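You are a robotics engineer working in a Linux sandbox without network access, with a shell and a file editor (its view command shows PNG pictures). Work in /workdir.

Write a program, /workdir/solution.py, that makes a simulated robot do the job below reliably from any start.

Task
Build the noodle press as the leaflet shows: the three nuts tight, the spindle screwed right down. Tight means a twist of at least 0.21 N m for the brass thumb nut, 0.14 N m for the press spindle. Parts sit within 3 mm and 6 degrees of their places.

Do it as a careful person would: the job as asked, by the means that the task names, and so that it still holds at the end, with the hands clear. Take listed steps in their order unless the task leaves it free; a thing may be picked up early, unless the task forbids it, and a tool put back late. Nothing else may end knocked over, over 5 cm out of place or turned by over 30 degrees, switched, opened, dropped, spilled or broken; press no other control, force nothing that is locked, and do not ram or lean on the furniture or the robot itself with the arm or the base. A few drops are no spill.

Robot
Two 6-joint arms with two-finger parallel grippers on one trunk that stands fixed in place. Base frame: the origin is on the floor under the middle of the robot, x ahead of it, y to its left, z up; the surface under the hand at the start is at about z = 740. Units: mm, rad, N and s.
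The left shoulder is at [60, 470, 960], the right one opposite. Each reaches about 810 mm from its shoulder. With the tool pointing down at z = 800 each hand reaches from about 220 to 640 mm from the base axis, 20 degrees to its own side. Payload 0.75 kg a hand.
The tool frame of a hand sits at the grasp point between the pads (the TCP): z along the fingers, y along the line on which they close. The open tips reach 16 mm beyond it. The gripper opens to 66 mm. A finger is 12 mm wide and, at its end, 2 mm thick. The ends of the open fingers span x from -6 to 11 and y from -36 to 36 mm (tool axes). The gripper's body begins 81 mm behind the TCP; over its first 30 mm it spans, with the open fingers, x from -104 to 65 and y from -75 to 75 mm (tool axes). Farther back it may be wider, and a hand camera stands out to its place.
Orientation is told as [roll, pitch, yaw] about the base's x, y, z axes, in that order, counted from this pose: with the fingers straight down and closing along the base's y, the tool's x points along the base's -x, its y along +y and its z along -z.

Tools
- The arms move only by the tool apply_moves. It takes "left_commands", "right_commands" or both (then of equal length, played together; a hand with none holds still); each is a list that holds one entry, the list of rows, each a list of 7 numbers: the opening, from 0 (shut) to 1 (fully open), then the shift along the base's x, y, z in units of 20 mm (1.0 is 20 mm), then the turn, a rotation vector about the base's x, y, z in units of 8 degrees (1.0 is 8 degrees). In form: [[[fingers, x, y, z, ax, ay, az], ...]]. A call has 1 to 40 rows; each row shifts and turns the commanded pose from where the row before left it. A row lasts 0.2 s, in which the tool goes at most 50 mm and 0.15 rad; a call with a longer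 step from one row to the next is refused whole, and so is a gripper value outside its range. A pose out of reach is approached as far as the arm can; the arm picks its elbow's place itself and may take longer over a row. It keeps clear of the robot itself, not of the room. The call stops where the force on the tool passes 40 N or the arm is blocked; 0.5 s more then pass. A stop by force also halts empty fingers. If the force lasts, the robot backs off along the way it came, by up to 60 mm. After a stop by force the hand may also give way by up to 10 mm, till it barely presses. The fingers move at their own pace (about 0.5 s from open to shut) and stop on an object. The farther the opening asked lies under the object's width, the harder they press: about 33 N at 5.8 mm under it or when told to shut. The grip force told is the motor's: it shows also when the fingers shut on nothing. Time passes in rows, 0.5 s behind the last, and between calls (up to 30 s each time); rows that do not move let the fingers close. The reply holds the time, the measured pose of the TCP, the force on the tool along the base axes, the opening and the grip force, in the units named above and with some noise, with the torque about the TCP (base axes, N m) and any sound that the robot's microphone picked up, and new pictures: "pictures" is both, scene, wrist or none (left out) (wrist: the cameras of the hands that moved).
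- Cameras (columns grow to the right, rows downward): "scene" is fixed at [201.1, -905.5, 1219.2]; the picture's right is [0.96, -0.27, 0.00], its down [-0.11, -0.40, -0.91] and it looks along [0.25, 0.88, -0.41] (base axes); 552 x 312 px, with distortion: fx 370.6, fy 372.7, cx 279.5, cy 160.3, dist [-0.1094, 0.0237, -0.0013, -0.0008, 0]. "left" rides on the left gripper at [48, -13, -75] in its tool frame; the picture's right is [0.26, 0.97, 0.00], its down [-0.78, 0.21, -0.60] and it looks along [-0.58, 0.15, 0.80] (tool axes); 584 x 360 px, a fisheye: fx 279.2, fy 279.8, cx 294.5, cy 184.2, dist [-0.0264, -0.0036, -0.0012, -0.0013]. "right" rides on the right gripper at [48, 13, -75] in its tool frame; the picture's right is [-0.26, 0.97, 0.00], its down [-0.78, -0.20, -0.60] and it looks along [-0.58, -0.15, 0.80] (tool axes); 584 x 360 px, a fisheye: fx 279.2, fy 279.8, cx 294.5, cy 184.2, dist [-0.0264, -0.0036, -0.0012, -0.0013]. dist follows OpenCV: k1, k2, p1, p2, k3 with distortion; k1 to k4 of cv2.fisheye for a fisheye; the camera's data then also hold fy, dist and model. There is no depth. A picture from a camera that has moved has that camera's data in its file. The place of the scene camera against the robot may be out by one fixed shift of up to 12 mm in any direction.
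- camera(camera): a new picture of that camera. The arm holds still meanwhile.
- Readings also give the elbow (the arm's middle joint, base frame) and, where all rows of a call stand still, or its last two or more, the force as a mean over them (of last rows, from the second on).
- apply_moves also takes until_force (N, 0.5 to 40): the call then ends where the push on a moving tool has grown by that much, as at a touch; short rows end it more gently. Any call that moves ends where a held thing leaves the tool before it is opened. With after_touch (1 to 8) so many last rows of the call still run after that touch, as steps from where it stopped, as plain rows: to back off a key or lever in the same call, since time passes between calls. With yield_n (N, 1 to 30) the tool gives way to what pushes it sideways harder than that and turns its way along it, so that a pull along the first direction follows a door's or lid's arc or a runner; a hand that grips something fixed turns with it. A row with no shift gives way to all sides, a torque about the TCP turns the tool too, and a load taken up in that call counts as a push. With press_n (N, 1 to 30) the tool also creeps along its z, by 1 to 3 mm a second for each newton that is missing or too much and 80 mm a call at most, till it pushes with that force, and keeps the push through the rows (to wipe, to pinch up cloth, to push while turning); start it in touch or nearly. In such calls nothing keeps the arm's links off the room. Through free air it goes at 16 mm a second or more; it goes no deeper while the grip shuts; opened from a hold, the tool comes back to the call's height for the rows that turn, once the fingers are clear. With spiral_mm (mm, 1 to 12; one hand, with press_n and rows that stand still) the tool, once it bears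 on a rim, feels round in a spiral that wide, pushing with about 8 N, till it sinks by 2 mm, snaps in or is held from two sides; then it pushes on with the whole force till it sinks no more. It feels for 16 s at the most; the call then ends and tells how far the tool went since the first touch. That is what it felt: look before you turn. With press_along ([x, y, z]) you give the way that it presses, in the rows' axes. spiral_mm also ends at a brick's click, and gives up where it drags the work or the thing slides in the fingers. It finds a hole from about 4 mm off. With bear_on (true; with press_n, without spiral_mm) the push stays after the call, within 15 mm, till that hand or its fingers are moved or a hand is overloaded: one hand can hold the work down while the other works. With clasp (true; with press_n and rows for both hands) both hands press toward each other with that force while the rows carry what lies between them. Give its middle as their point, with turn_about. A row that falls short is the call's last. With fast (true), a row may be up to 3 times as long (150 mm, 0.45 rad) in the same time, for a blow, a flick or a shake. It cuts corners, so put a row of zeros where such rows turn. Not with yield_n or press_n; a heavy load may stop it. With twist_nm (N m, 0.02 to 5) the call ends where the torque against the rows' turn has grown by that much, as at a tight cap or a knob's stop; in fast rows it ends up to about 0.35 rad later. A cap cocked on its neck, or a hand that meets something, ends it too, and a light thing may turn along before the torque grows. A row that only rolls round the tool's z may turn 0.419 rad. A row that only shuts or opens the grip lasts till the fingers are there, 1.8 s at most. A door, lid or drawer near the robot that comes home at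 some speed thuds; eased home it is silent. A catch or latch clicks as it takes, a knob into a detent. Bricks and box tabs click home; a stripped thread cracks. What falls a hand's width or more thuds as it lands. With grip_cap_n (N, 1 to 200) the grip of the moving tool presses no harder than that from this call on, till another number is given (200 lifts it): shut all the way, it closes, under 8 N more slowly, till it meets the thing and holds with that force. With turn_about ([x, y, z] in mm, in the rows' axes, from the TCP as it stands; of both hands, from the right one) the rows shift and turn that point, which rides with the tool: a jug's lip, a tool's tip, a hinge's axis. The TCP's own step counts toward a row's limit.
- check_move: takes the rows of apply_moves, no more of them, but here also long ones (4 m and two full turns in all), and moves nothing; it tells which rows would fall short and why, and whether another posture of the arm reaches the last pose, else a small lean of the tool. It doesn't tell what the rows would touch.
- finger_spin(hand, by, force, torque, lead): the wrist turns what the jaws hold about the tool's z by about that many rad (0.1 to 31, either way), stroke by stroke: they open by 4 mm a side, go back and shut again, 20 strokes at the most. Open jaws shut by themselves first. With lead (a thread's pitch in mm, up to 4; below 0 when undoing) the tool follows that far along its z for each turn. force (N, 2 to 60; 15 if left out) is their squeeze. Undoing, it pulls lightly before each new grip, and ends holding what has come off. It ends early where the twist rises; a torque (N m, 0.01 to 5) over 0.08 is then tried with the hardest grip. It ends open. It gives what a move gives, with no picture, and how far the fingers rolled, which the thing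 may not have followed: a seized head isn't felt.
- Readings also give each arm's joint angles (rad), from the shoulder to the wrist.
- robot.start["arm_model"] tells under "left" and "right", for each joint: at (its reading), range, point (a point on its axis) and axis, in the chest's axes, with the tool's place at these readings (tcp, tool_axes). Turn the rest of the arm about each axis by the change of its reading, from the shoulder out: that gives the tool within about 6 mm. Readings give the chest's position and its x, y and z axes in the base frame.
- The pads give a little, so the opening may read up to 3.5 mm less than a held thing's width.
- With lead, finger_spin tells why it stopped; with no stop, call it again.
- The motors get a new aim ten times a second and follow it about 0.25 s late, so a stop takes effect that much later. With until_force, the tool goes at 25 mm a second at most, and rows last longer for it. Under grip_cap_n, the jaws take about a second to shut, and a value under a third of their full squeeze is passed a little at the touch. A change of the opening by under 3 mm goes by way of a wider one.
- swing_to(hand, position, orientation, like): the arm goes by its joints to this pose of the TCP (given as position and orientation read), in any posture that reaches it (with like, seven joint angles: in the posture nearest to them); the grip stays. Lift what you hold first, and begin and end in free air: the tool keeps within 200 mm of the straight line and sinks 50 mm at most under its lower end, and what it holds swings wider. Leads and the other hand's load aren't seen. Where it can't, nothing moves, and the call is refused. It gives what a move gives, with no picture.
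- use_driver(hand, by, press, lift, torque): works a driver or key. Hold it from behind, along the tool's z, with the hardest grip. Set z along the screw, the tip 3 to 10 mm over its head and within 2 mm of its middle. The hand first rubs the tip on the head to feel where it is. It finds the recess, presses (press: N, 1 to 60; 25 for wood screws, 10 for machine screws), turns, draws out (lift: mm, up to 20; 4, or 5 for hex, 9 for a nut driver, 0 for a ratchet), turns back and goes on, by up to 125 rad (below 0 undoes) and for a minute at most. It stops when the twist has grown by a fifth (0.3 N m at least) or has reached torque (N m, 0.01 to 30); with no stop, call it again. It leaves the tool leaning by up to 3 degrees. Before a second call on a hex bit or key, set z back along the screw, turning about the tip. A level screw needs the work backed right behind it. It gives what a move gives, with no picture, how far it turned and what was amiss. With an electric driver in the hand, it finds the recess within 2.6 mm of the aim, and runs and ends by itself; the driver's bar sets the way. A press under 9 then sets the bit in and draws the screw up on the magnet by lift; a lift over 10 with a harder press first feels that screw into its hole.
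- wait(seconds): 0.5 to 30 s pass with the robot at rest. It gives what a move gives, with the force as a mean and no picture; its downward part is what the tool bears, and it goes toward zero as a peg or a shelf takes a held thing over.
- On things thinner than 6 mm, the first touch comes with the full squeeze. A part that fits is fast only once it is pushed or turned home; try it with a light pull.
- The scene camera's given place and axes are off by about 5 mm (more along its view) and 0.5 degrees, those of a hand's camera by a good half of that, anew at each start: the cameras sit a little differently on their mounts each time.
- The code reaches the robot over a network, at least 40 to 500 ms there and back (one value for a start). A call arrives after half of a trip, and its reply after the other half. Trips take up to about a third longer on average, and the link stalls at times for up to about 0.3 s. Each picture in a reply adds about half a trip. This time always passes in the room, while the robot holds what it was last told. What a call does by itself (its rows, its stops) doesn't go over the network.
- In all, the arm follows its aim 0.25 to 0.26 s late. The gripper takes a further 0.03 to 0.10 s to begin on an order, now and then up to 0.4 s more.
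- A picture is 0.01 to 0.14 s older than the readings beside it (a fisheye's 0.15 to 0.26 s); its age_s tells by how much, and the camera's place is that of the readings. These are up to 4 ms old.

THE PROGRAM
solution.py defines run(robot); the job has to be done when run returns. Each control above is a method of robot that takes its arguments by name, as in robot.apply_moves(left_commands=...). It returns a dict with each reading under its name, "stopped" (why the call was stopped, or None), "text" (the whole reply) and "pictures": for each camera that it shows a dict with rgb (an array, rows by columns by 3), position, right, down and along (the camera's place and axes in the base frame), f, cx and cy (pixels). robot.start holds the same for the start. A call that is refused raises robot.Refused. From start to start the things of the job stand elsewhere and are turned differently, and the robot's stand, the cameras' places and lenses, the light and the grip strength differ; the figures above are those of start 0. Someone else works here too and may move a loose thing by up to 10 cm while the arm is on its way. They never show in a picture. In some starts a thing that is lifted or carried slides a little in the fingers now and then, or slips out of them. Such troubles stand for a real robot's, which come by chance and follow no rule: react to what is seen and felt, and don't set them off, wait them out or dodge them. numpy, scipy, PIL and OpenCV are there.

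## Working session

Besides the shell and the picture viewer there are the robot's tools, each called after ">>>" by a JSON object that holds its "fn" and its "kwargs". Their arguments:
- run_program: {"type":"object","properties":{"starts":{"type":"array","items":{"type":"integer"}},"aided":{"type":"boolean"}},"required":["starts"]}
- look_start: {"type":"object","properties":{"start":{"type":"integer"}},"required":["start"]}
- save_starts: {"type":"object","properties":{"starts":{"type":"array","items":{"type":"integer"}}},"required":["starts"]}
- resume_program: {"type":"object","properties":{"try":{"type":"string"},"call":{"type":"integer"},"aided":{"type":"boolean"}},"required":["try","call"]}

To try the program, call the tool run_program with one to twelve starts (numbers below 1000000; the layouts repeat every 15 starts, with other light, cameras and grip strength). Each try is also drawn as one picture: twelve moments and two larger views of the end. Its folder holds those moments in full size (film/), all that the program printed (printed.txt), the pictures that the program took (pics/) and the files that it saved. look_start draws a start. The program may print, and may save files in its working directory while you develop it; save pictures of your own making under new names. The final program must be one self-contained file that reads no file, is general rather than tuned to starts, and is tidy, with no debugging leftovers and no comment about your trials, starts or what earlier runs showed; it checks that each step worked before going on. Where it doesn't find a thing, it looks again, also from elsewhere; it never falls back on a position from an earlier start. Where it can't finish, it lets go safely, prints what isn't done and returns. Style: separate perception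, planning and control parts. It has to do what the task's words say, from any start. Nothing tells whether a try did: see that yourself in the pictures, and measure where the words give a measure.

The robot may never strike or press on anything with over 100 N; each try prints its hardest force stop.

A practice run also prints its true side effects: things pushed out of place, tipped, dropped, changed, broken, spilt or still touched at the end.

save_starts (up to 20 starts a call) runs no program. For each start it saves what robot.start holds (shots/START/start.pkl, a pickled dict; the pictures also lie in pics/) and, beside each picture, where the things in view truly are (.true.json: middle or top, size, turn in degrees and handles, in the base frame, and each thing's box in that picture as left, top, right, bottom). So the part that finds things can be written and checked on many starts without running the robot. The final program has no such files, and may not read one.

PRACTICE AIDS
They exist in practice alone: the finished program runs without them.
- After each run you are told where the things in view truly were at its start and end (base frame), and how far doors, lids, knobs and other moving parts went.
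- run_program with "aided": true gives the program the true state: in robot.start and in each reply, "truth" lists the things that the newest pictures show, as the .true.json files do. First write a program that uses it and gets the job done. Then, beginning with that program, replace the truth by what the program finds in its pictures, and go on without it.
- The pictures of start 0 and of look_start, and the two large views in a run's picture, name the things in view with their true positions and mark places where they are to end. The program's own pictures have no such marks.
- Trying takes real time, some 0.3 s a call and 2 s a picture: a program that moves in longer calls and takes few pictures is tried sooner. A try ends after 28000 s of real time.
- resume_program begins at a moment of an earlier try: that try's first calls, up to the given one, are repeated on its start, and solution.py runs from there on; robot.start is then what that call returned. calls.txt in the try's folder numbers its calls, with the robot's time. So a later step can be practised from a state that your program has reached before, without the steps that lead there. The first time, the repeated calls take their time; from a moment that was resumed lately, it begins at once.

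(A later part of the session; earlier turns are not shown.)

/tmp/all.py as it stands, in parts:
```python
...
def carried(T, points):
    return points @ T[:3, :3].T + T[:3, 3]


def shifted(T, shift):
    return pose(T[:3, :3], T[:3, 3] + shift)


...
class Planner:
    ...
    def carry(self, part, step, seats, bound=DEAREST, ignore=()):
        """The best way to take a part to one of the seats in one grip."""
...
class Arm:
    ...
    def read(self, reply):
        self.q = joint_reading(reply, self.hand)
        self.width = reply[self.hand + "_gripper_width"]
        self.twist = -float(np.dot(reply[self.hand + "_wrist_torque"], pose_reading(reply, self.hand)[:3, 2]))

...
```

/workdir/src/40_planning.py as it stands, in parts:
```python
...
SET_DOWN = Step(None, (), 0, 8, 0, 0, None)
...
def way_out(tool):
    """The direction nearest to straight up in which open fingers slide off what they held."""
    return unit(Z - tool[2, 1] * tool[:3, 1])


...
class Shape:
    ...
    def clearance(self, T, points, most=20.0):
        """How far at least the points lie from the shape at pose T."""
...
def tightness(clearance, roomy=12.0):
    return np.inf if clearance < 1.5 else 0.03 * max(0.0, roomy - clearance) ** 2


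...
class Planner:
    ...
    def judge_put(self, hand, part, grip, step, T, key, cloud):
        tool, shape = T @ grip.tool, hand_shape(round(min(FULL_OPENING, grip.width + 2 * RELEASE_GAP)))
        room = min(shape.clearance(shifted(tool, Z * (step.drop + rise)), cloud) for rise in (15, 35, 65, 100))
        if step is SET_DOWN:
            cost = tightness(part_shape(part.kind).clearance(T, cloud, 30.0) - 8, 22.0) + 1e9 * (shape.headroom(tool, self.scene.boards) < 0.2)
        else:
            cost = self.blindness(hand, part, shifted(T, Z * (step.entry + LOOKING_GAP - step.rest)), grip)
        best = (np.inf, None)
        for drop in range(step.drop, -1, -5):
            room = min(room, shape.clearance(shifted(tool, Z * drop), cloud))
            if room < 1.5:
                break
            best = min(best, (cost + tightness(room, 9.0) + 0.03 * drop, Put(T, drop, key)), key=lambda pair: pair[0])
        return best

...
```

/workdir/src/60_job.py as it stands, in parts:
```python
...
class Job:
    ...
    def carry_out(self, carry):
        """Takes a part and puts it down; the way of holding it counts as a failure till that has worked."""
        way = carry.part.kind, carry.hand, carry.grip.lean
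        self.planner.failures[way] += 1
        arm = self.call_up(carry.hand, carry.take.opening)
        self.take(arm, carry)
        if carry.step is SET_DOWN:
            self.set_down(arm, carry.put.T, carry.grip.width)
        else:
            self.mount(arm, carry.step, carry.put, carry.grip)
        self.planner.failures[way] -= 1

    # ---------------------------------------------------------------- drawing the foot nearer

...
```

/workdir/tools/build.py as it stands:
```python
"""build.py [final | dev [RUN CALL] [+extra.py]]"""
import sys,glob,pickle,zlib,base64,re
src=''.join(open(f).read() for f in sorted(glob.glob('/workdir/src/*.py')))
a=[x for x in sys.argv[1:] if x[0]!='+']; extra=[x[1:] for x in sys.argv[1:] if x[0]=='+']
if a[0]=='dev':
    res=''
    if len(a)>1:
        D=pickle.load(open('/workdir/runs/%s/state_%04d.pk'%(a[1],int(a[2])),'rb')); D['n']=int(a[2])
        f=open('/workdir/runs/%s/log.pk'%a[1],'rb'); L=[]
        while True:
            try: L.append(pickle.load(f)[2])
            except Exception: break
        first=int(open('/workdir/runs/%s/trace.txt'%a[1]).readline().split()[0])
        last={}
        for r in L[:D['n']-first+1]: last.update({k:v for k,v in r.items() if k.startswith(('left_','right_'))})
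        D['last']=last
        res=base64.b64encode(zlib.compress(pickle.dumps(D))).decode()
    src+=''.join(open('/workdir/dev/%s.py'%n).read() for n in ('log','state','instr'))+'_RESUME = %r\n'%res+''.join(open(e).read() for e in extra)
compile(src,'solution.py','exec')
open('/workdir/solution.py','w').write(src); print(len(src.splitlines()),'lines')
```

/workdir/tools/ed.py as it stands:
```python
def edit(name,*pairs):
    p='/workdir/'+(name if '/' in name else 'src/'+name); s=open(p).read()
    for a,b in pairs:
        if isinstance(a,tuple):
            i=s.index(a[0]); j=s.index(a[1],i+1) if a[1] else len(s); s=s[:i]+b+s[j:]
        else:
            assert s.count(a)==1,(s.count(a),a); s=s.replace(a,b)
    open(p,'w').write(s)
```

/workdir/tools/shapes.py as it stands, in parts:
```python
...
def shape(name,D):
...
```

```bash
cd /workdir; export OPENBLAS_NUM_THREADS=1; (python tools/plansim.py 0 1 2 3 4 5 6 > /tmp/p0a.txt 2>&1 &); python tools/plansim.py 7 8 9 10 11 12 13 14 > /tmp/p0b.txt 2>&1; sleep 20; cat > /tmp/e.py <<'E'
exec(open('/workdir/tools/ed.py').read())
edit('40_planning.py',
('''        if step is SET_DOWN:
            cost = tightness(part_shape''','''        if min(shape.clearance(shifted(tool, way_out(tool) * rise), carried(T, part.kind.skin).astype(np.float32)) for rise in (8, 18)) < 0:
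            return np.inf, None
        if step is SET_DOWN:
            cost = tightness(part_shape'''))
E
python /tmp/e.py; (python tools/plansim.py 0 1 2 3 4 5 6 > /tmp/p1a.txt 2>&1 &); python tools/plansim.py 7 8 9 10 11 12 13 14 > /tmp/p1b.txt 2>&1; sleep 20; cat /tmp/p0a.txt /tmp/p0b.txt | sed 's/\[[0-9]*s\]//g; s/([0-9]* s)//' > /tmp/p0; cat /tmp/p1a.txt /tmp/p1b.txt | sed 's/\[[0-9]*s\]//g; s/([0-9]* s)//' > /tmp/p1; diff /tmp/p0 /tmp/p1; wc -l /tmp/p0 /tmp/p1; cat /tmp/p1a.txt /tmp/p1b.txt
```

```text
  15 /tmp/p0
  15 /tmp/p1
  30 total
0: DRAGl12(-136,-32)->(377,26) dis:r25>25(3) L:l0>0d20(1) L:l0>0d20(1) L:l31>60@469,318(4) L:l24>24d10(1) hol:l12>12(1) cup:r10>12d5(2) pis:l2>12d5(0) S:l0>0(0) S:l0>0(0) S:l24>24(1) bri:r24>24(2) nut:l0>0(0) nut:l0>0(0) nut:l12>12(1) spi:r24>24(0) (26 s)
1: S:l0>0@546,287(0) S:l0>0@276,87(0) DRAGr12(-120,8)->(376,-23) dis:r25>25(4) L:l0>0d20(1) L:l12>12d15(1) L:l48>48@306,-142(2) L:r12>12d15(1) hol:l7>12(1) cup:r0>0d5(1) pis:l12>12d5(0) S:l0>0(0) S:r12>12(0) S:l12>12(0) bri:r12>12(1) nut:l0>0(0) nut:l12>12(0) nut:l24>24(2) spi:r12>12(0) (38 s)
2: DRAGr0(-48,24)->(390,-46) dis:r27>27(3) L:l12>12d15(1) L:l24>24d10(1) L:l0>0@268,56(0) L:r12>12d15(1) hol:l12>12d25(2) cup:r0>0d5(2) pis:l24>24d5(1) S:l12>12(0) S:l24>24(0) S:l0>0@278,56(0) S:r12>12(0) bri:r12>12(1) nut:l0>0(0) nut:l24>24(1) nut:l0>0@263,96(0) nut:r12>12(0) spi:r12>12(0) (30 s)
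3: DRAGl12(-136,-8)->(372,22) dis:r27>27(2) L:l0>0d20(1) L:l12>12d15(1) L:l24>24d10(1) hol:l0>0(1) cup:r12>12d5(2) pis:l12>12d5(0) S:l0>0(0) S:l0>0(0) S:l36>36(1) bri:r12>12(1) nut:l0>0(0) nut:l0>0(0) nut:l12>12(1) spi:r24>24(0) (21 s)
4: pis:l0>0@338,163(0) DRAGr12(-120,16)->(376,-21) dis:r12>27(3) L:l12>12d15(1) L:l12>12d15(1) L:l52>36@273,93(2) L:r12>12d15(1) hol:l12>12(1) cup:r12>12d5(2) pis:l12>12d5(0) S:l0>0(0) S:l12>12(0) S:l0>0@273,93(0) S:r12>12(0) bri:r12>12(1) nut:l0>0(0) nut:l12>12(0) nut:l23>36@278,103(1) nut:r12>12(0) spi:r12>12(0) (27 s)
5: S:r0>0@573,-314(0) L:r0>0@303,-24(0) DRAGr0(-120,56)->(355,-179) dis:r43>43(4) L:r0>0d20(1) L:l24>24@343,-44(0)[15s] L:r0>0d20(1) L:l30>60@303,-14(2) L:r0>0d20(1) pis:r0>0@528,-224(0) nut:r24>24@468,-304(1) hol:l24>24@496,-24(2) hol:r12>12(2) cup:r12>12d5(2) pis:r0>0d5(0) S:r0>0(0) S:l36>36(1) S:l36>36(2) bri:r12>12(1) nut:r0>0(0) nut:r24>24(1) nut:r24>24(1) spi:r0>0(0) (66 s)
6: S:r0>0@381,-205(0) DRAGr0(-88,64)->(360,-25) dis:r27>27(3) L:l0>0d20(1) L:l12>12d15(1) L:l0>0@231,44(0) L:r0>0d20(1) hol:l12>12(1) cup:r12>12d5(2) pis:l12>12d5(0) S:r0>0(0) S:l12>12(0) S:l24>24(2) bri:r12>12(1) nut:l0>0(0) nut:l12>12(0) nut:l24>24(1) spi:r12>12(0) (39 s)
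7: S:l0>0@508,402~(1) DRAGr36(-96,-24)->(399,-68) dis:r27>27(3) L:l12>12d15(1) L:r12>12d20(1) L:l0>0@321,55(0) L:r12>12d15(1) hol:l24>24d15(3) cup:r12>12d5(2) pis:l10>24d5(1) S:l12>12(0) S:l36>36(1) S:l30>60@321,55(2) S:r12>12(0) bri:r12>12(1) nut:l12>12(0) nut:l24>24(2) nut:l36>36(3) spi:r20>20(2) (41 s)
8: DRAGr0(-48,40)->(388,-35) dis:r27>27(2) L:l12>12d15(1) L:l24>24d10(1) L:l0>0@242,58(0) L:r12>12d15(1) hol:l24>24d25(3) cup:r12>12d5(2) pis:l10>24d5(1) S:l0>0(0) S:l43>48@242,58(2) S:r0>0(0) S:l23>15@254,108~(1) S:l33>60@242,58(3) S:r12>12(0) bri:r12>12(1) nut:l0>0(0) nut:l12>12(0) nut:l24>24@257,98(1) nut:r12>12(0) spi:r12>12(0) (51 s)
9: pis:r0>0@481,-382(0) DRAGr0(-144,80)->(357,-86) dis:r27>27(3) L:l12>12d15(1) L:l12>12d15(1) L:l0>0@306,67(0) L:r12>12d15(1) hol:l24>24d25(3) cup:r12>12d5(2) pis:r0>0d5(0) S:l12>12(0) S:l12>12(0) S:l29>60@306,67(2) S:r12>12(0) bri:r12>12(1) nut:l12>12(0) nut:l12>12(0) nut:r24>24(2) spi:r0>0(0) (36 s)
10: S:l0>0@292,107(0) DRAGr12(-112,0)->(384,-29) dis:r27>27(5) L:l12>12d15(1) L:l12>12d15(1) L:l0>0@252,47(0) L:r12>12d15(1) hol:l12>12(1) cup:r0>0d5(2) pis:l24>24d10(1) S:l0>0(0) S:l12>12(0) S:r12>12(0) bri:r12>12(1) nut:l0>0(0) nut:l12>12(0) nut:l12>12@257,67(0) nut:r0>0(0) spi:r20>20(2) (35 s)
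11: DRAGr0(-144,72)->(360,-86) dis:r25>25(4) L:l12>12d15(1) L:l12>12d15(1) L:l0>0@309,49(0) L:r12>12d15(1) hol:l24>24d15(3) cup:r0>0d5(2) pis:r12>12d5(1) S:l12>12(0) S:l12>12(0) S:l0>0@309,59(0) S:r12>12(0) bri:r12>12(1) nut:l12>12(0) nut:l12>12(1) nut:r24>24(2) spi:r0>0(0) (34 s)
12: L:r0>0@400,-253(0) L:r0>0@430,-403(0) S:r30>60@240,-203(2) DRAGr0(-200,72)->(357,-85) dis:r27>27(3) L:r0>0d20(1) L:r0>0d20(1) L:l24>24d10(1) hol:l24>24d15(5) cup:r12>12d5(2) pis:r24>24d5(1) S:r0>0(0) S:l12>12(0) S:l0>0@240,26(0) S:r0>0(0) bri:r12>12(1) nut:l12>12(0) nut:l12>12(0) nut:l24>24@245,36(1) nut:r0>0(0) spi:r0>0(0) (35 s)
13: pis:r0>0@467,-347(0) S:r0>0@562,-357(0) L:r0>0@372,-377(0) DRAGr12(-152,-40)->(367,-91) dis:r11>25(4) L:r0>0d20(1) L:l24>24d10(1) L:l0>0@282,12(0) L:r0>0d20(1) hol:l36>36d25(8) cup:r0>0d5(2) pis:r0>0d5(0) S:r0>0(0) S:l24>24(0) S:l0>0@282,12(0) S:r0>0(0) bri:r4>12(1) nut:l12>12(0) nut:l24>24(1) nut:r36>36(2) spi:r0>0(0) (32 s)
14: L:r0>0@536,-358(0) S:r0>0@606,-328(0) DRAGr0(-136,24)->(358,-83) dis:r27>27(2) L:r0>0d20(1) L:l24>24d10(1) L:r36>36d5(1) hol:l24>24d25(3) cup:r0>0d5(1) pis:r12>12d5(0) S:r0>0(0) S:l12>12(0) S:l0>0@306,61(0) S:r12>12(0) bri:r12>12(1) nut:l12>12(0) nut:l12>12(0) nut:l24>24@311,71(1) nut:r12>12(0) spi:r0>0(0) (25 s)
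```

```bash
cd /workdir; export OPENBLAS_NUM_THREADS=1; cat > /tmp/e.py <<'E'
exec(open('/workdir/tools/ed.py').read())
edit('60_job.py',
('''        self.planner.failures[way] -= 1
''','''        self.planner.failures[way] -= 1
        print("The %s hand has %s." % (carry.hand, ("set a %s aside" if carry.step is SET_DOWN else "put a %s in its place") % carry.part.kind.name))
'''))
E
python /tmp/e.py; cat tools/mock.py | head -80; python tools/build.py final; (timeout 500 python tools/mock.py 3 1 0 > /tmp/m1.txt 2>&1 &); timeout 500 python tools/mock.py 0 2 0 2>&1 | tail -12; sleep 5; tail -5 /tmp/m1.txt
```

```text
"""mock.py LAYOUT SEED TROUBLE : runs the job's logic against an ideal robot with random troubles"""
import sys
lay,seed,trouble=int(sys.argv[1]),int(sys.argv[2]),float(sys.argv[3])
exec(open('/workdir/tools/dev.py').read())
rng=np.random.default_rng(seed)
S,C=loadstate(pickle.load(open('/tmp/s_%d.pk'%(30+lay),'rb')))
start=readlog('/workdir/runs/019_start60')[0][2]; start={**start,'pictures':{h:picture(p) for h,p in start['pictures'].items()}}
class Mock:
    class Refused(Exception): pass
    def __init__(s):
        s.start=start; s.T={h:pose_reading(start,h) for h in HANDS}; s.w={h:66. for h in HANDS}; s.t=0; s.n=0; s.strokes=0
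        for h in HANDS: q=joint_reading(start,h); s.T[h]=forward(h,q-sag(q))[2]
    def reply(s,stopped=None,up=0):
        r={'stopped':stopped,'text':'','time_s':s.t}
        for h in HANDS:
            q=backward(h,shifted(s.T[h],Z*up))
            if q is None: print('UNREACHABLE',h,s.T[h][:3,3]); q=job.arms[h].goal
            q=q+sag(q); q[5]=job.arms[h].goal[5]+wrapped(q[5]-job.arms[h].goal[5]); T=forward(h,q)[2]
            r.update({h+'_position':T[:3,3],h+'_orientation':Rotation.from_matrix(T[:3,:3]@TOOL_DOWN).as_euler('xyz'),h+'_joint angles':np.insert(q,2,0),h+'_gripper_width':s.w[h],h+'_wrist_torque':-T[:3,2]*rng.uniform(0,.5)*(s.w[h]<30)})
        return r
    def apply_moves(s,left_commands=None,right_commands=None,**o):
        s.n+=1
        for h,c in (('left',left_commands),('right',right_commands)):
            if c:
                assert 1<=len(c[0])<=40
                for r in c[0]:
                    r=np.array(r); tw=np.r_[np.radians(r[4:]*8),r[1:4]*20]; roll=length(np.cross(unit(tw[:3]),s.T[h][:3,2]))<1e-3 and length(tw[3:])<1e-6
                    assert 0<=r[0]<=1 and length(tw[3:])<=50 and length(tw[:3])<=(0.419 if roll else 0.15),r
                    s.T[h]=nudged(s.T[h],tw); s.w[h]=r[0]*66 if r[0]>0 else (s.w[h] if s.w[h]<60 and getattr(s,'shut'+h,0) else want[0]); setattr(s,'shut'+h,r[0]==0)
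                s.t+=len(c[0])*.2+.5
        if 'twist_nm' in o:
            s.strokes+=1
            if s.strokes%7==0: return s.reply('the torque grew')
        if rng.random()<trouble*0.03: return s.reply('stopped by force')
        return s.reply(up=rng.choice([0,6,9,14],p=[1-trouble*.6,trouble*.3,trouble*.2,trouble*.1]))
    def wait(s,seconds): return s.reply()
    def camera(s,camera): return {'pictures':start['pictures']}
want=[8.]
_c=Arm.close_on
def close_on(s,w): want[0]=w-.5; return _c(s,w)
Arm.close_on=close_on
Scene.track=lambda s,*a,**k:0.1 if rng.random()<trouble*.02 else .7
def held(s,view,part,in_hand,scope=1):
    part.T=shifted(view.tool@in_hand,Z*(7 if rng.random()<trouble*.2 else 0)); return .7
Scene.track_held=held
Scene.track_seated=lambda s,*a:.7
def ts(s,view,part,lowest):
    part.T=shifted(lowest,Z*(1.5 if hasattr(part,'seen') else 9)); part.seen=1; return .7
Scene.track_screw=ts
def ff(s,view,rod,pin,turn):
    s.foot.move_to(pose(rot_z(turn)@(s.foot.T@rod)[:3,:3],(*pin[:2],TABLE_Z))@inverse(rod)); return .7
Scene.follow_foot=ff
def review(s,*a):
    for k in s.missing: s.loose.append(Thing(k,job.planner.free_spots(Thing(k,np.eye(4)),['right'])[0][0]))
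Scene.review=review
R=Mock(); job=Job(R); job.scene=S
for h in HANDS: C[h].picture=start['pictures'][h]; job.arms[h].calibration=C[h]
job.planner=Planner(S,C); t0=time.time(); job.run(); print('sim %.0f s, %d calls, cpu %.0f'%(R.t,R.n,time.time()-t0))
2497 lines
The left hand has put a short black sleeve in its place.
The right hand has put a blue bridge in its place.
The left hand has put a brass thumb nut in its place.
The left hand has put a brass thumb nut in its place.
The left hand has put a brass thumb nut in its place.
A brass thumb nut is home, tightened with 0.36 N m.
A brass thumb nut is home, tightened with 0.43 N m.
A brass thumb nut is home, tightened with 0.37 N m.
The right hand has put a press spindle in its place.
A press spindle is home, tightened with 0.47 N m.
The noodle press is built.
sim 991 s, 446 calls, cpu 32
A brass thumb nut is home, tightened with 0.36 N m.
The right hand has put a press spindle in its place.
A press spindle is home, tightened with 0.50 N m.
The noodle press is built.
sim 947 s, 432 calls, cpu 26
```

```bash
cd /workdir; rm -rf bak/src_024a; cp -r src bak/src_024; python tools/build.py dev; python -c "import ast;ast.parse(open('solution.py').read())"; grep -c CHAOS solution.py
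```

```text
2619 lines
0
```

>>> {"fn": "run_program", "kwargs": {"starts": [120,121,124,125,127,128,129,130,131,132,133,134], "aided": true}}

```text
start 120: the program ran to its end; ended at 1692 s after 727 calls; force stops 0; side effects: none; picture: runs/024_start120/film.png
truly, at the start (base frame, mm): iron press foot middle [475.0, 5.0, 814.0], turned -89.0 degrees; catch dish middle [375.0, -298.0, 761.0], turned 93.0 degrees; long steel sleeve middle [434.0, 130.0, 780.0], turned -10.0 degrees; short black sleeve middle [311.0, 367.0, 772.0], turned -113.0 degrees; long steel sleeve middle [478.0, 160.0, 780.0], turned 1.0 degrees; short black sleeve middle [318.0, 212.0, 772.0], turned -77.0 degrees; long steel sleeve middle [665.0, 204.0, 749.0], turned 90.0 degrees; short black sleeve middle [535.0, 169.0, 772.0], turned -28.0 degrees; red cup holder middle [542.0, 387.0, 754.0], turned -138.0 degrees; brass noodle cup middle [370.0, -415.0, 773.0], turned 146.0 degrees; piston middle [317.0, 432.0, 776.0], turned -110.0 degrees; blue bridge middle [540.0, -346.0, 762.0], turned -147.0 degrees; brass thumb nut middle [529.0, 260.0, 757.0], turned 90.0 degrees; brass thumb nut middle [458.0, 200.0, 757.0], turned 76.0 degrees; brass thumb nut middle [384.0, 163.0, 757.0], turned 104.0 degrees; press spindle middle [462.0, -161.0, 782.0], turned 161.0 degrees
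truly, at the end (base frame, mm): iron press foot middle [362.0, 10.0, 814.0], turned -16.0 degrees; catch dish middle [363.0, 10.0, 764.0], turned -100.0 degrees; long steel sleeve middle [294.0, -7.0, 783.0], turned -60.0 degrees; short black sleeve middle [410.0, -41.0, 843.0], turned 116.0 degrees; long steel sleeve middle [382.0, 77.0, 783.0], turned -23.0 degrees; short black sleeve middle [382.0, 77.0, 843.0], turned -89.0 degrees; long steel sleeve middle [411.0, -41.0, 783.0], turned -11.0 degrees; short black sleeve middle [294.0, -6.0, 843.0], turned -56.0 degrees; red cup holder middle [374.0, -3.0, 817.0], turned -136.0 degrees; brass noodle cup middle [363.0, 9.0, 818.0], turned -75.0 degrees; piston middle [363.0, 9.0, 828.0], turned 47.0 degrees; blue bridge middle [374.0, -3.0, 878.0], turned -137.0 degrees; brass thumb nut middle [294.0, -7.0, 883.0], turned 54.0 degrees; brass thumb nut middle [382.0, 77.0, 883.0], turned 43.0 degrees; brass thumb nut middle [411.0, -41.0, 883.0], turned -131.0 degrees; press spindle middle [362.0, 9.0, 894.0], turned 111.0 degrees
The right hand has put a catch dish in its place.
The left hand has put a long steel sleeve in its place.
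The left hand has put a long steel sleeve in its place.
The left hand has set a long steel sleeve aside.
The left hand has put a long steel sleeve in its place.
The left hand has put a red cup holder in its place.
The right hand has put a brass cup in its place.
The left hand has put a piston in its place.
The left hand has put a short black sleeve in its place.
The left hand has put a short black sleeve in its place.
The left hand has put a short black sleeve in its place.
The right hand has put a blue bridge in its place.
The left hand has put a brass thumb nut in its place.
The left hand has put a brass thumb nut in its place.
The left hand has put a brass thumb nut in its place.
A brass thumb nut is home, tightened with 0.36 N m.
A brass thumb nut is home, tightened with 0.35 N m.
A brass thumb nut is home, tightened with 0.33 N m.
The right hand has put a press spindle in its place.
Setback: the left arm was led out of its reach
A press spindle is home, tightened with 0.39 N m.
The noodle press is built.

start 121: the program ran to its end; ended at 1818 s after 886 calls; force stops 0; side effects: none; picture: runs/024_start121/film.png
truly, at the start (base frame, mm): iron press foot middle [465.0, 0.0, 814.0], turned -90.0 degrees; catch dish middle [339.0, -316.0, 761.0], turned 74.0 degrees; long steel sleeve middle [525.0, 202.0, 780.0], turned 52.0 degrees; short black sleeve middle [343.0, 50.0, 762.0], turned 175.0 degrees; long steel sleeve middle [306.0, 319.0, 780.0], turned -145.0 degrees; short black sleeve middle [288.0, 153.0, 772.0], turned 115.0 degrees; long steel sleeve middle [608.0, 42.0, 770.0], turned -46.0 degrees; short black sleeve middle [305.0, 18.0, 762.0], turned -10.0 degrees; red cup holder middle [528.0, 399.0, 754.0],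 turned -105.0 degrees; brass noodle cup middle [383.0, -186.0, 775.0], turned -101.0 degrees; piston middle [364.0, 174.0, 781.0], turned -93.0 degrees; blue bridge middle [525.0, -382.0, 762.0], turned -29.0 degrees; brass thumb nut middle [479.0, 190.0, 757.0], turned 152.0 degrees; brass thumb nut middle [464.0, 255.0, 757.0], turned -57.0 degrees; brass thumb nut middle [423.0, 162.0, 757.0], turned 54.0 degrees; press spindle middle [480.0, -169.0, 782.0], turned 21.0 degrees
truly, at the end (base frame, mm): iron press foot middle [381.0, -38.0, 814.0], turned -148.0 degrees; catch dish middle [381.0, -37.0, 764.0], turned -9.0 degrees; long steel sleeve middle [311.0, -41.0, 783.0], turned 19.0 degrees; short black sleeve middle [418.0, -98.0, 843.0], turned 159.0 degrees; long steel sleeve middle [414.0, 23.0, 783.0], turned -92.0 degrees; short black sleeve middle [414.0, 24.0, 843.0], turned 72.0 degrees; long steel sleeve middle [418.0, -97.0, 783.0], turned 143.0 degrees; short black sleeve middle [311.0, -40.0, 843.0], turned 40.0 degrees; red cup holder middle [390.0, -53.0, 817.0], turned -148.0 degrees; brass noodle cup middle [381.0, -38.0, 818.0], turned -107.0 degrees; piston middle [380.0, -39.0, 828.0], turned 107.0 degrees; blue bridge middle [389.0, -22.0, 878.0], turned -28.0 degrees; brass thumb nut middle [311.0, -41.0, 883.0], turned 108.0 degrees; brass thumb nut middle [418.0, -97.0, 883.0], turned -138.0 degrees; brass thumb nut middle [414.0, 24.0, 883.0], turned 27.0 degrees; press spindle middle [381.0, -38.0, 894.0], turned -74.0 degrees
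The left hand has set a short black sleeve aside.
The left hand has set a short black sleeve aside.
The right hand has put a catch dish in its place.
The left hand has put a long steel sleeve in its place.
The left hand has put a long steel sleeve in its place.
The left hand has set a long steel sleeve aside.
The right hand has put a long steel sleeve in its place.
The left hand has put a red cup holder in its place.
The right hand has put a brass cup in its place.
The left hand has put a piston in its place.
The left hand has put a short black sleeve in its place.
The left hand has put a short black sleeve in its place.
The left hand has set a short black sleeve aside.
The right hand has put a short black sleeve in its place.
The right hand has put a blue bridge in its place.
The left hand has put a brass thumb nut in its place.
The left hand has put a brass thumb nut in its place.
The left hand has set a brass thumb nut aside.
The right hand has put a brass thumb nut in its place.
A brass thumb nut is home, tightened with 0.32 N m.
Setback: the left arm was stopped in row 4 (left hand): the held thing left the tool; the commanded pose is now the measured one
A brass thumb nut is home, tightened with 0.38 N m.
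A brass thumb nut is home, tightened with 0.33 N m.
The right hand has put a press spindle in its place.
A press spindle is home, tightened with 0.46 N m.
The noodle press is built.

start 124: the program ran to its end; ended at 1754 s after 836 calls; force stops 0; side effects: none; picture: runs/024_start124/film.png
truly, at the start (base frame, mm): iron press foot middle [465.0, 0.0, 814.0], turned -90.0 degrees; catch dish middle [386.0, -418.0, 761.0], turned 9.0 degrees; long steel sleeve middle [409.0, 277.0, 780.0], turned -56.0 degrees; short black sleeve middle [301.0, 257.0, 772.0], turned 141.0 degrees; long steel sleeve middle [473.0, 452.0, 749.0], turned 174.0 degrees; short black sleeve middle [361.0, 354.0, 772.0], turned -47.0 degrees; long steel sleeve middle [301.0, 415.0, 770.0], turned -60.0 degrees; short black sleeve middle [314.0, 330.0, 772.0], turned -170.0 degrees; red cup holder middle [554.0, 322.0, 754.0], turned -7.0 degrees; brass noodle cup middle [322.0, -216.0, 775.0], turned -144.0 degrees; piston middle [312.0, 33.0, 771.0], turned 69.0 degrees; blue bridge middle [559.0, -381.0, 762.0], turned -73.0 degrees; brass thumb nut middle [610.0, 131.0, 750.0], turned -150.0 degrees; brass thumb nut middle [518.0, 209.0, 757.0], turned 144.0 degrees; brass thumb nut middle [439.0, 134.0, 757.0], turned 83.0 degrees; press spindle middle [532.0, -152.0, 782.0], turned -68.0 degrees
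truly, at the end (base frame, mm): iron press foot middle [381.0, -32.0, 814.0], turned -147.0 degrees; catch dish middle [379.0, -32.0, 764.0], turned -172.0 degrees; long steel sleeve middle [311.0, -35.0, 783.0], turned -76.0 degrees; short black sleeve middle [413.0, 30.0, 843.0], turned 58.0 degrees; long steel sleeve middle [419.0, -90.0, 783.0], turned -67.0 degrees; short black sleeve middle [311.0, -36.0, 843.0], turned -148.0 degrees; long steel sleeve middle [413.0, 30.0, 783.0], turned 174.0 degrees; short black sleeve middle [418.0, -91.0, 843.0], turned 151.0 degrees; red cup holder middle [390.0, -47.0, 817.0], turned -147.0 degrees; brass noodle cup middle [380.0, -33.0, 818.0], turned -136.0 degrees; piston middle [380.0, -34.0, 828.0], turned -66.0 degrees; blue bridge middle [390.0, -46.0, 878.0], turned -147.0 degrees; brass thumb nut middle [419.0, -91.0, 883.0], turned 105.0 degrees; brass thumb nut middle [311.0, -35.0, 883.0], turned 99.0 degrees; brass thumb nut middle [413.0, 30.0, 883.0], turned 88.0 degrees; press spindle middle [380.0, -32.0, 894.0], turned -62.0 degrees
The left hand has set a piston aside.
Setback: the catch dish does not lie as it did
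The right hand has put a catch dish in its place.
The left hand has put a long steel sleeve in its place.
The left hand has put a long steel sleeve in its place.
The left hand has set a long steel sleeve aside.
The right hand has put a long steel sleeve in its place.
The left hand has put a red cup holder in its place.
Setback: the fingers missed the brass cup
The right hand has put a brass cup in its place.
The left hand has put a piston in its place.
The left hand has put a short black sleeve in its place.
The left hand has put a short black sleeve in its place.
The left hand has set a short black sleeve aside.
The right hand has put a short black sleeve in its place.
The right hand has put a blue bridge in its place.
The left hand has put a brass thumb nut in its place.
The left hand has put a brass thumb nut in its place.
The left hand has set a brass thumb nut aside.
The right hand has put a brass thumb nut in its place.
A brass thumb nut is home, tightened with 0.34 N m.
A brass thumb nut is home, tightened with 0.37 N m.
A brass thumb nut is home, tightened with 0.33 N m.
The right hand has put a press spindle in its place.
A press spindle is home, tightened with 0.51 N m.
The noodle press is built.

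start 125: the program ran to its end; ended at 1725 s after 779 calls; force stops 0; side effects: none; picture: runs/024_start125/film.png
truly, at the start (base frame, mm): iron press foot middle [457.0, -188.0, 814.0], turned -88.0 degrees; catch dish middle [384.0, -574.0, 761.0], turned 3.0 degrees; long steel sleeve middle [545.0, 66.0, 780.0], turned 11.0 degrees; short black sleeve middle [414.0, 223.0, 762.0], turned 80.0 degrees; long steel sleeve middle [321.0, 245.0, 749.0], turned -2.0 degrees; short black sleeve middle [326.0, -169.0, 762.0], turned 147.0 degrees; long steel sleeve middle [327.0, -103.0, 770.0], turned 107.0 degrees; short black sleeve middle [608.0, 74.0, 772.0], turned 158.0 degrees; red cup holder middle [518.0, 188.0, 754.0], turned -174.0 degrees; brass noodle cup middle [359.0, -352.0, 775.0], turned 93.0 degrees; piston middle [408.0, -28.0, 781.0], turned 150.0 degrees; blue bridge middle [530.0, -517.0, 762.0], turned -177.0 degrees; brass thumb nut middle [607.0, -125.0, 747.0], turned -168.0 degrees; brass thumb nut middle [527.0, 6.0, 757.0], turned -134.0 degrees; brass thumb nut middle [457.0, 62.0, 757.0], turned 98.0 degrees; press spindle middle [475.0, -392.0, 782.0], turned 108.0 degrees
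truly, at the end (base frame, mm): iron press foot middle [354.0, -163.0, 814.0], turned -69.0 degrees; catch dish middle [354.0, -162.0, 764.0], turned -42.0 degrees; long steel sleeve middle [343.0, -231.0, 783.0], turned -10.0 degrees; short black sleeve middle [343.0, -232.0, 843.0], turned 33.0 degrees; long steel sleeve middle [419.0, -137.0, 783.0], turned 166.0 degrees; short black sleeve middle [299.0, -119.0, 843.0], turned 147.0 degrees; long steel sleeve middle [299.0, -119.0, 783.0], turned 81.0 degrees; short black sleeve middle [419.0, -138.0, 843.0], turned -134.0 degrees; red cup holder middle [370.0, -156.0, 817.0], turned -69.0 degrees; brass noodle cup middle [353.0, -163.0, 818.0], turned 126.0 degrees; piston middle [353.0, -163.0, 828.0], turned 121.0 degrees; blue bridge middle [370.0, -157.0, 878.0], turned -69.0 degrees; brass thumb nut middle [299.0, -119.0, 883.0], turned -154.0 degrees; brass thumb nut middle [419.0, -137.0, 883.0], turned -95.0 degrees; brass thumb nut middle [343.0, -232.0, 883.0], turned 68.0 degrees; press spindle middle [353.0, -163.0, 894.0], turned 139.0 degrees
The right hand has set a short black sleeve aside.
The right hand has set a long steel sleeve aside.
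The right hand has put a catch dish in its place.
The right hand has put a long steel sleeve in its place.
The left hand has set a long steel sleeve aside.
The right hand has put a long steel sleeve in its place.
The left hand has set a long steel sleeve aside.
The right hand has put a long steel sleeve in its place.
Setback: the red cup holder has swung too far in the fingers
Setback: the red cup holder has swung too far in the fingers
Setback: the red cup holder has swung too far in the fingers
Setback: the red cup holder has swung too far in the fingers
The left hand has put a red cup holder in its place.
The right hand has put a brass cup in its place.
The right hand has put a piston in its place.
The right hand has put a short black sleeve in its place.
The left hand has set a short black sleeve aside.
The right hand has put a short black sleeve in its place.
The left hand has set a short black sleeve aside.
The right hand has put a short black sleeve in its place.
The right hand has put a blue bridge in its place.
The right hand has put a brass thumb nut in its place.
The right hand has put a brass thumb nut in its place.
The right hand has put a brass thumb nut in its place.
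A brass thumb nut is home, tightened with 0.36 N m.
A brass thumb nut is home, tightened with 0.33 N m.
A brass thumb nut is home, tightened with 0.35 N m.
Setback: the right arm was stopped in row 8 (right hand): the held thing left the tool; the commanded pose is now the measured one
The right hand has put a press spindle in its place.
A press spindle is home, tightened with 0.38 N m.
The noodle press is built.

start 127: the program ran to its end; ended at 1903 s after 868 calls; force stops 0; side effects: none; picture: runs/024_start127/film.png
truly, at the start (base frame, mm): iron press foot middle [497.0, -57.0, 814.0], turned -87.0 degrees; catch dish middle [385.0, -351.0, 761.0], turned -176.0 degrees; long steel sleeve middle [358.0, 116.0, 780.0], turned -6.0 degrees; short black sleeve middle [442.0, 111.0, 772.0], turned -95.0 degrees; long steel sleeve middle [351.0, 64.0, 770.0], turned 63.0 degrees; short black sleeve middle [420.0, 52.0, 749.0], turned -177.0 degrees; long steel sleeve middle [351.0, 219.0, 780.0], turned 11.0 degrees; short black sleeve middle [554.0, 112.0, 772.0], turned 129.0 degrees; red cup holder middle [580.0, 290.0, 754.0], turned 57.0 degrees; brass noodle cup middle [476.0, -226.0, 775.0], turned -62.0 degrees; piston middle [363.0, 383.0, 776.0], turned -36.0 degrees; blue bridge middle [547.0, -387.0, 762.0], turned 94.0 degrees; brass thumb nut middle [639.0, 98.0, 757.0], turned -33.0 degrees; brass thumb nut middle [595.0, 148.0, 757.0], turned -179.0 degrees; brass thumb nut middle [454.0, 179.0, 757.0], turned 170.0 degrees; press spindle middle [649.0, -222.0, 782.0], turned 33.0 degrees
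truly, at the end (base frame, mm): iron press foot middle [404.0, -67.0, 814.0], turned -102.0 degrees; catch dish middle [402.0, -67.0, 764.0], turned -19.0 degrees; long steel sleeve middle [472.0, -82.0, 783.0], turned 20.0 degrees; short black sleeve middle [383.0, -1.0, 843.0], turned -98.0 degrees; long steel sleeve middle [382.0, -1.0, 783.0], turned 67.0 degrees; short black sleeve middle [473.0, -82.0, 843.0], turned 104.0 degrees; long steel sleeve middle [357.0, -119.0, 783.0], turned 118.0 degrees; short black sleeve middle [357.0, -119.0, 843.0], turned 142.0 degrees; red cup holder middle [392.0, -81.0, 817.0], turned 138.0 degrees; brass noodle cup middle [404.0, -68.0, 818.0], turned -77.0 degrees; piston middle [405.0, -68.0, 828.0], turned 139.0 degrees; blue bridge middle [392.0, -81.0, 878.0], turned 138.0 degrees; brass thumb nut middle [357.0, -119.0, 883.0], turned -61.0 degrees; brass thumb nut middle [472.0, -82.0, 883.0], turned -46.0 degrees; brass thumb nut middle [382.0, -1.0, 883.0], turned 155.0 degrees; press spindle middle [403.0, -68.0, 894.0], turned 115.0 degrees
The left hand has set a short black sleeve aside.
Setback: the catch dish does not sit in its place
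The left hand has put a long steel sleeve in its place.
The right hand has put a long steel sleeve in its place.
The left hand has put a long steel sleeve in its place.
Setback: a pose lies out of reach
The left hand has put a red cup holder in its place.
The right hand has put a brass cup in its place.
The left hand has put a piston in its place.
The left hand has put a short black sleeve in its place.
The left hand has put a short black sleeve in its place.
The left hand has set a short black sleeve aside.
The right hand has put a short black sleeve in its place.
The right hand has put a blue bridge in its place.
The left hand has put a brass thumb nut in its place.
The left hand has put a brass thumb nut in its place.
The left hand has set a brass thumb nut aside.
The right hand has put a brass thumb nut in its place.
A brass thumb nut is home, tightened with 0.40 N m.
A brass thumb nut is home, tightened with 0.33 N m.
A brass thumb nut is home, tightened with 0.35 N m.
The right hand has put a press spindle in its place.
A press spindle is home, tightened with 0.32 N m.
The noodle press is built.

start 128: the program ran to its end; ended at 1813 s after 820 calls; force stops 0; side effects: none; picture: runs/024_start128/film.png
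truly, at the start (base frame, mm): iron press foot middle [415.0, -50.0, 814.0], turned -90.0 degrees; catch dish middle [299.0, -400.0, 761.0], turned -123.0 degrees; long steel sleeve middle [285.0, 141.0, 780.0], turned 42.0 degrees; short black sleeve middle [341.0, 115.0, 772.0], turned 28.0 degrees; long steel sleeve middle [369.0, 414.0, 770.0], turned 130.0 degrees; short black sleeve middle [415.0, 380.0, 749.0], turned -2.0 degrees; long steel sleeve middle [412.0, 238.0, 780.0], turned -55.0 degrees; short black sleeve middle [596.0, 117.0, 761.0], turned 95.0 degrees; red cup holder middle [531.0, 305.0, 754.0], turned -22.0 degrees; brass noodle cup middle [294.0, -204.0, 775.0], turned 4.0 degrees; piston middle [288.0, 383.0, 776.0], turned 119.0 degrees; blue bridge middle [467.0, -417.0, 762.0], turned -166.0 degrees; brass thumb nut middle [547.0, 41.0, 747.0], turned -42.0 degrees; brass thumb nut middle [465.0, 117.0, 757.0], turned -90.0 degrees; brass thumb nut middle [390.0, 154.0, 757.0], turned 38.0 degrees; press spindle middle [470.0, -214.0, 782.0], turned 103.0 degrees
truly, at the end (base frame, mm): iron press foot middle [385.0, -42.0, 814.0], turned -117.0 degrees; catch dish middle [384.0, -40.0, 764.0], turned 12.0 degrees; long steel sleeve middle [326.0, -81.0, 783.0], turned 161.0 degrees; short black sleeve middle [380.0, 28.0, 843.0], turned 21.0 degrees; long steel sleeve middle [447.0, -74.0, 783.0], turned 56.0 degrees; short black sleeve middle [326.0, -81.0, 843.0], turned -79.0 degrees; short black sleeve middle [447.0, -74.0, 843.0], turned -57.0 degrees; red cup holder middle [383.0, -24.0, 817.0], turned 3.0 degrees; brass noodle cup middle [384.0, -42.0, 818.0], turned -114.0 degrees; piston middle [384.0, -43.0, 828.0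], turned -58.0 degrees; blue bridge middle [370.0, -51.0, 878.0], turned 123.0 degrees; brass thumb nut middle [326.0, -81.0, 883.0], turned -56.0 degrees; brass thumb nut middle [447.0, -74.0, 883.0], turned -171.0 degrees; brass thumb nut middle [381.0, 28.0, 883.0], turned -36.0 degrees; press spindle middle [384.0, -42.0, 894.0], turned 134.0 degrees; press parts board middle [405.0, -317.0, 756.0], turned -90.0 degrees
The right hand has put a catch dish in its place.
The left hand has put a long steel sleeve in its place.
The left hand has put a long steel sleeve in its place.
The left hand has set a long steel sleeve aside.
The right hand has put a long steel sleeve in its place.
The left hand has put a red cup holder in its place.
The right hand has put a brass cup in its place.
The left hand has put a piston in its place.
The left hand has put a short black sleeve in its place.
The left hand has set a short black sleeve aside.
The right hand has put a short black sleeve in its place.
The left hand has set a short black sleeve aside.
The left hand has set a short black sleeve aside.
The right hand has put a short black sleeve in its place.
The right hand has put a blue bridge in its place.
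The left hand has put a brass thumb nut in its place.
The left hand has put a brass thumb nut in its place.
The left hand has set a brass thumb nut aside.
The right hand has put a brass thumb nut in its place.
A brass thumb nut is home, tightened with 0.36 N m.
A brass thumb nut is home, tightened with 0.33 N m.
A brass thumb nut is home, tightened with 0.39 N m.
The right hand has put a press spindle in its place.
A press spindle is home, tightened with 0.34 N m.
The noodle press is built.

start 129: the program ran to its end; ended at 1565 s after 736 calls; force stops 0; side effects: none; picture: runs/024_start129/film.png
truly, at the start (base frame, mm): iron press foot middle [465.0, -100.0, 814.0], turned -90.0 degrees; catch dish middle [351.0, -391.0, 761.0], turned 10.0 degrees; long steel sleeve middle [304.0, 133.0, 780.0], turned -90.0 degrees; short black sleeve middle [531.0, 337.0, 749.0], turned -167.0 degrees; long steel sleeve middle [419.0, 357.0, 770.0], turned 151.0 degrees; short black sleeve middle [381.0, 245.0, 772.0], turned -109.0 degrees; long steel sleeve middle [430.0, 263.0, 780.0], turned 92.0 degrees; short black sleeve middle [319.0, 323.0, 762.0], turned 137.0 degrees; red cup holder middle [537.0, 212.0, 754.0], turned -90.0 degrees; brass noodle cup middle [411.0, -252.0, 775.0], turned 90.0 degrees; piston middle [318.0, -43.0, 771.0], turned -20.0 degrees; blue bridge middle [611.0, -460.0, 762.0], turned -137.0 degrees; brass thumb nut middle [509.0, 28.0, 757.0], turned -149.0 degrees; brass thumb nut middle [418.0, 128.0, 757.0], turned -23.0 degrees; brass thumb nut middle [387.0, 57.0, 757.0], turned 149.0 degrees; press spindle middle [561.0, -272.0, 782.0], turned -21.0 degrees
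truly, at the end (base frame, mm): iron press foot middle [360.0, -77.0, 814.0], turned -20.0 degrees; catch dish middle [360.0, -76.0, 764.0], turned -178.0 degrees; long steel sleeve middle [291.0, -90.0, 783.0], turned 138.0 degrees; short black sleeve middle [405.0, -131.0, 843.0], turned 131.0 degrees; long steel sleeve middle [405.0, -130.0, 783.0], turned 91.0 degrees; short black sleeve middle [383.0, -11.0, 843.0], turned -166.0 degrees; long steel sleeve middle [383.0, -11.0, 783.0], turned 56.0 degrees; short black sleeve middle [291.0, -90.0, 843.0], turned -92.0 degrees; red cup holder middle [342.0, -80.0, 817.0], turned 100.0 degrees; brass noodle cup middle [359.0, -77.0, 818.0], turned 132.0 degrees; piston middle [359.0, -77.0, 828.0], turned 20.0 degrees; blue bridge middle [371.0, -91.0, 878.0], turned -140.0 degrees; brass thumb nut middle [405.0, -131.0, 883.0], turned -159.0 degrees; brass thumb nut middle [383.0, -11.0, 883.0], turned -27.0 degrees; brass thumb nut middle [291.0, -90.0, 883.0], turned 121.0 degrees; press spindle middle [359.0, -78.0, 894.0], turned -19.0 degrees
The right hand has set a piston aside.
The right hand has put a catch dish in its place.
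The left hand has put a long steel sleeve in its place.
The left hand has put a long steel sleeve in its place.
The left hand has set a long steel sleeve aside.
The right hand has put a long steel sleeve in its place.
The left hand has put a red cup holder in its place.
The right hand has put a brass cup in its place.
The right hand has put a piston in its place.
The left hand has put a short black sleeve in its place.
The left hand has put a short black sleeve in its place.
The left hand has set a short black sleeve aside.
The right hand has put a short black sleeve in its place.
The right hand has put a blue bridge in its place.
The left hand has put a brass thumb nut in its place.
The left hand has put a brass thumb nut in its place.
The right hand has put a brass thumb nut in its place.
A brass thumb nut is home, tightened with 0.36 N m.
A brass thumb nut is home, tightened with 0.34 N m.
A brass thumb nut is home, tightened with 0.34 N m.
The right hand has put a press spindle in its place.
A press spindle is home, tightened with 0.57 N m.
The noodle press is built.

start 130: the program ran to its end; ended at 1723 s after 793 calls; force stops 0; side effects: none; picture: runs/024_start130/film.png
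truly, at the start (base frame, mm): iron press foot middle [465.0, 0.0, 814.0], turned -90.0 degrees; catch dish middle [379.0, -385.0, 761.0], turned -77.0 degrees; long steel sleeve middle [426.0, 404.0, 780.0], turned -17.0 degrees; short black sleeve middle [467.0, 422.0, 762.0], turned -19.0 degrees; long steel sleeve middle [367.0, 355.0, 780.0], turned -6.0 degrees; short black sleeve middle [303.0, 0.0, 762.0], turned -17.0 degrees; long steel sleeve middle [297.0, 290.0, 780.0], turned 106.0 degrees; short black sleeve middle [368.0, 181.0, 772.0], turned 119.0 degrees; red cup holder middle [538.0, 312.0, 754.0], turned -90.0 degrees; brass noodle cup middle [308.0, -244.0, 775.0], turned 59.0 degrees; piston middle [327.0, 440.0, 771.0], turned 169.0 degrees; blue bridge middle [552.0, -392.0, 762.0], turned -139.0 degrees; brass thumb nut middle [611.0, 205.0, 757.0], turned 75.0 degrees; brass thumb nut middle [482.0, 131.0, 757.0], turned 166.0 degrees; brass thumb nut middle [451.0, 204.0, 757.0], turned -126.0 degrees; press spindle middle [478.0, -147.0, 782.0], turned -60.0 degrees
truly, at the end (base frame, mm): iron press foot middle [375.0, -29.0, 814.0], turned -148.0 degrees; catch dish middle [374.0, -28.0, 764.0], turned 32.0 degrees; long steel sleeve middle [305.0, -31.0, 783.0], turned -88.0 degrees; short black sleeve middle [412.0, -88.0, 843.0], turned -90.0 degrees; long steel sleeve middle [408.0, 33.0, 783.0], turned -76.0 degrees; short black sleeve middle [408.0, 33.0, 843.0], turned -33.0 degrees; long steel sleeve middle [412.0, -88.0, 783.0], turned -26.0 degrees; short black sleeve middle [305.0, -31.0, 843.0], turned 84.0 degrees; red cup holder middle [384.0, -44.0, 817.0], turned -148.0 degrees; brass noodle cup middle [375.0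, -29.0, 818.0], turned 40.0 degrees; piston middle [375.0, -29.0, 828.0], turned -21.0 degrees; blue bridge middle [384.0, -44.0, 878.0], turned -148.0 degrees; brass thumb nut middle [412.0, -88.0, 883.0], turned -180.0 degrees; brass thumb nut middle [305.0, -31.0, 883.0], turned 134.0 degrees; brass thumb nut middle [408.0, 33.0, 883.0], turned -140.0 degrees; press spindle middle [375.0, -29.0, 894.0], turned -179.0 degrees
The left hand has set a short black sleeve aside.
The right hand has put a catch dish in its place.
The left hand has put a long steel sleeve in its place.
The left hand has put a long steel sleeve in its place.
The left hand has set a long steel sleeve aside.
The right hand has put a long steel sleeve in its place.
The left hand has put a red cup holder in its place.
The right hand has put a brass cup in its place.
The left hand has put a piston in its place.
The left hand has put a short black sleeve in its place.
The left hand has put a short black sleeve in its place.
The left hand has set a short black sleeve aside.
The right hand has put a short black sleeve in its place.
The right hand has put a blue bridge in its place.
The left hand has put a brass thumb nut in its place.
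The left hand has put a brass thumb nut in its place.
The left hand has set a brass thumb nut aside.
The right hand has put a brass thumb nut in its place.
A brass thumb nut is home, tightened with 0.32 N m.
A brass thumb nut is home, tightened with 0.33 N m.
A brass thumb nut is home, tightened with 0.34 N m.
The right hand has put a press spindle in its place.
A press spindle is home, tightened with 0.41 N m.
The noodle press is built.

start 131: the program ran to its end; ended at 1502 s after 722 calls; force stops 0; side effects: none; picture: runs/024_start131/film.png
truly, at the start (base frame, mm): iron press foot middle [465.0, -100.0, 814.0], turned -90.0 degrees; catch dish middle [396.0, -463.0, 761.0], turned -12.0 degrees; long steel sleeve middle [367.0, 327.0, 770.0], turned -46.0 degrees; short black sleeve middle [305.0, 146.0, 772.0], turned 130.0 degrees; long steel sleeve middle [472.0, 116.0, 780.0], turned 105.0 degrees; short black sleeve middle [329.0, 91.0, 772.0], turned 81.0 degrees; long steel sleeve middle [390.0, 276.0, 780.0], turned 10.0 degrees; short black sleeve middle [327.0, 334.0, 762.0], turned -155.0 degrees; red cup holder middle [525.0, 291.0, 754.0], turned 51.0 degrees; brass noodle cup middle [329.0, -299.0, 775.0], turned 116.0 degrees; piston middle [388.0, 47.0, 781.0], turned 32.0 degrees; blue bridge middle [596.0, -423.0, 762.0], turned -179.0 degrees; brass thumb nut middle [583.0, 133.0, 757.0], turned 7.0 degrees; brass thumb nut middle [513.0, 28.0, 757.0], turned 39.0 degrees; brass thumb nut middle [450.0, 67.0, 757.0], turned -90.0 degrees; press spindle middle [562.0, -269.0, 782.0], turned -135.0 degrees
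truly, at the end (base frame, mm): iron press foot middle [367.0, -117.0, 814.0], turned -167.0 degrees; catch dish middle [368.0, -116.0, 764.0], turned 42.0 degrees; long steel sleeve middle [383.0, -185.0, 783.0], turned -71.0 degrees; short black sleeve middle [300.0, -98.0, 843.0], turned 13.0 degrees; long steel sleeve middle [300.0, -97.0, 783.0], turned 67.0 degrees; short black sleeve middle [383.0, -185.0, 843.0], turned 50.0 degrees; long steel sleeve middle [418.0, -69.0, 783.0], turned -129.0 degrees; short black sleeve middle [417.0, -69.0, 843.0], turned 56.0 degrees; red cup holder middle [379.0, -105.0, 817.0], turned -47.0 degrees; brass noodle cup middle [367.0, -117.0, 818.0], turned 156.0 degrees; piston middle [367.0, -118.0, 828.0], turned -44.0 degrees; blue bridge middle [371.0, -135.0, 878.0], turned -167.0 degrees; brass thumb nut middle [418.0, -69.0, 883.0], turned -24.0 degrees; brass thumb nut middle [300.0, -97.0, 883.0], turned -12.0 degrees; brass thumb nut middle [383.0, -185.0, 883.0], turned -96.0 degrees; press spindle middle [367.0, -118.0, 894.0], turned -43.0 degrees
The right hand has put a catch dish in its place.
The left hand has put a long steel sleeve in its place.
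The left hand has put a long steel sleeve in its place.
The left hand has set a long steel sleeve aside.
The right hand has put a long steel sleeve in its place.
The left hand has put a red cup holder in its place.
The right hand has put a brass cup in its place.
The right hand has put a piston in its place.
The right hand has put a short black sleeve in its place.
The left hand has put a short black sleeve in its place.
The left hand has put a short black sleeve in its place.
The right hand has put a blue bridge in its place.
The left hand has put a brass thumb nut in its place.
The right hand has put a brass thumb nut in its place.
The left hand has put a brass thumb nut in its place.
A brass thumb nut is home, tightened with 0.35 N m.
A brass thumb nut is home, tightened with 0.34 N m.
A brass thumb nut is home, tightened with 0.38 N m.
The right hand has put a press spindle in its place.
A press spindle is home, tightened with 0.50 N m.
The noodle press is built.

start 132: the program ran to its end; ended at 1551 s after 731 calls; force stops 0; side effects: none; picture: runs/024_start132/film.png
truly, at the start (base frame, mm): iron press foot middle [528.0, -91.0, 814.0], turned -95.0 degrees; catch dish middle [316.0, -452.0, 761.0], turned -83.0 degrees; long steel sleeve middle [436.0, 198.0, 780.0], turned 162.0 degrees; short black sleeve middle [353.0, -4.0, 749.0], turned 180.0 degrees; long steel sleeve middle [314.0, -78.0, 770.0], turned -123.0 degrees; short black sleeve middle [366.0, 124.0, 772.0], turned -72.0 degrees; long steel sleeve middle [382.0, -86.0, 770.0], turned -32.0 degrees; short black sleeve middle [316.0, 289.0, 772.0], turned -138.0 degrees; red cup holder middle [623.0, 260.0, 754.0], turned -58.0 degrees; brass noodle cup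 middle [345.0, -330.0, 775.0], turned -53.0 degrees; piston middle [301.0, 139.0, 781.0], turned -2.0 degrees; blue bridge middle [518.0, -385.0, 762.0], turned 170.0 degrees; brass thumb nut middle [590.0, 96.0, 757.0], turned 63.0 degrees; brass thumb nut middle [521.0, 132.0, 757.0], turned -10.0 degrees; brass thumb nut middle [450.0, 67.0, 757.0], turned -90.0 degrees; press spindle middle [517.0, -277.0, 782.0], turned -90.0 degrees
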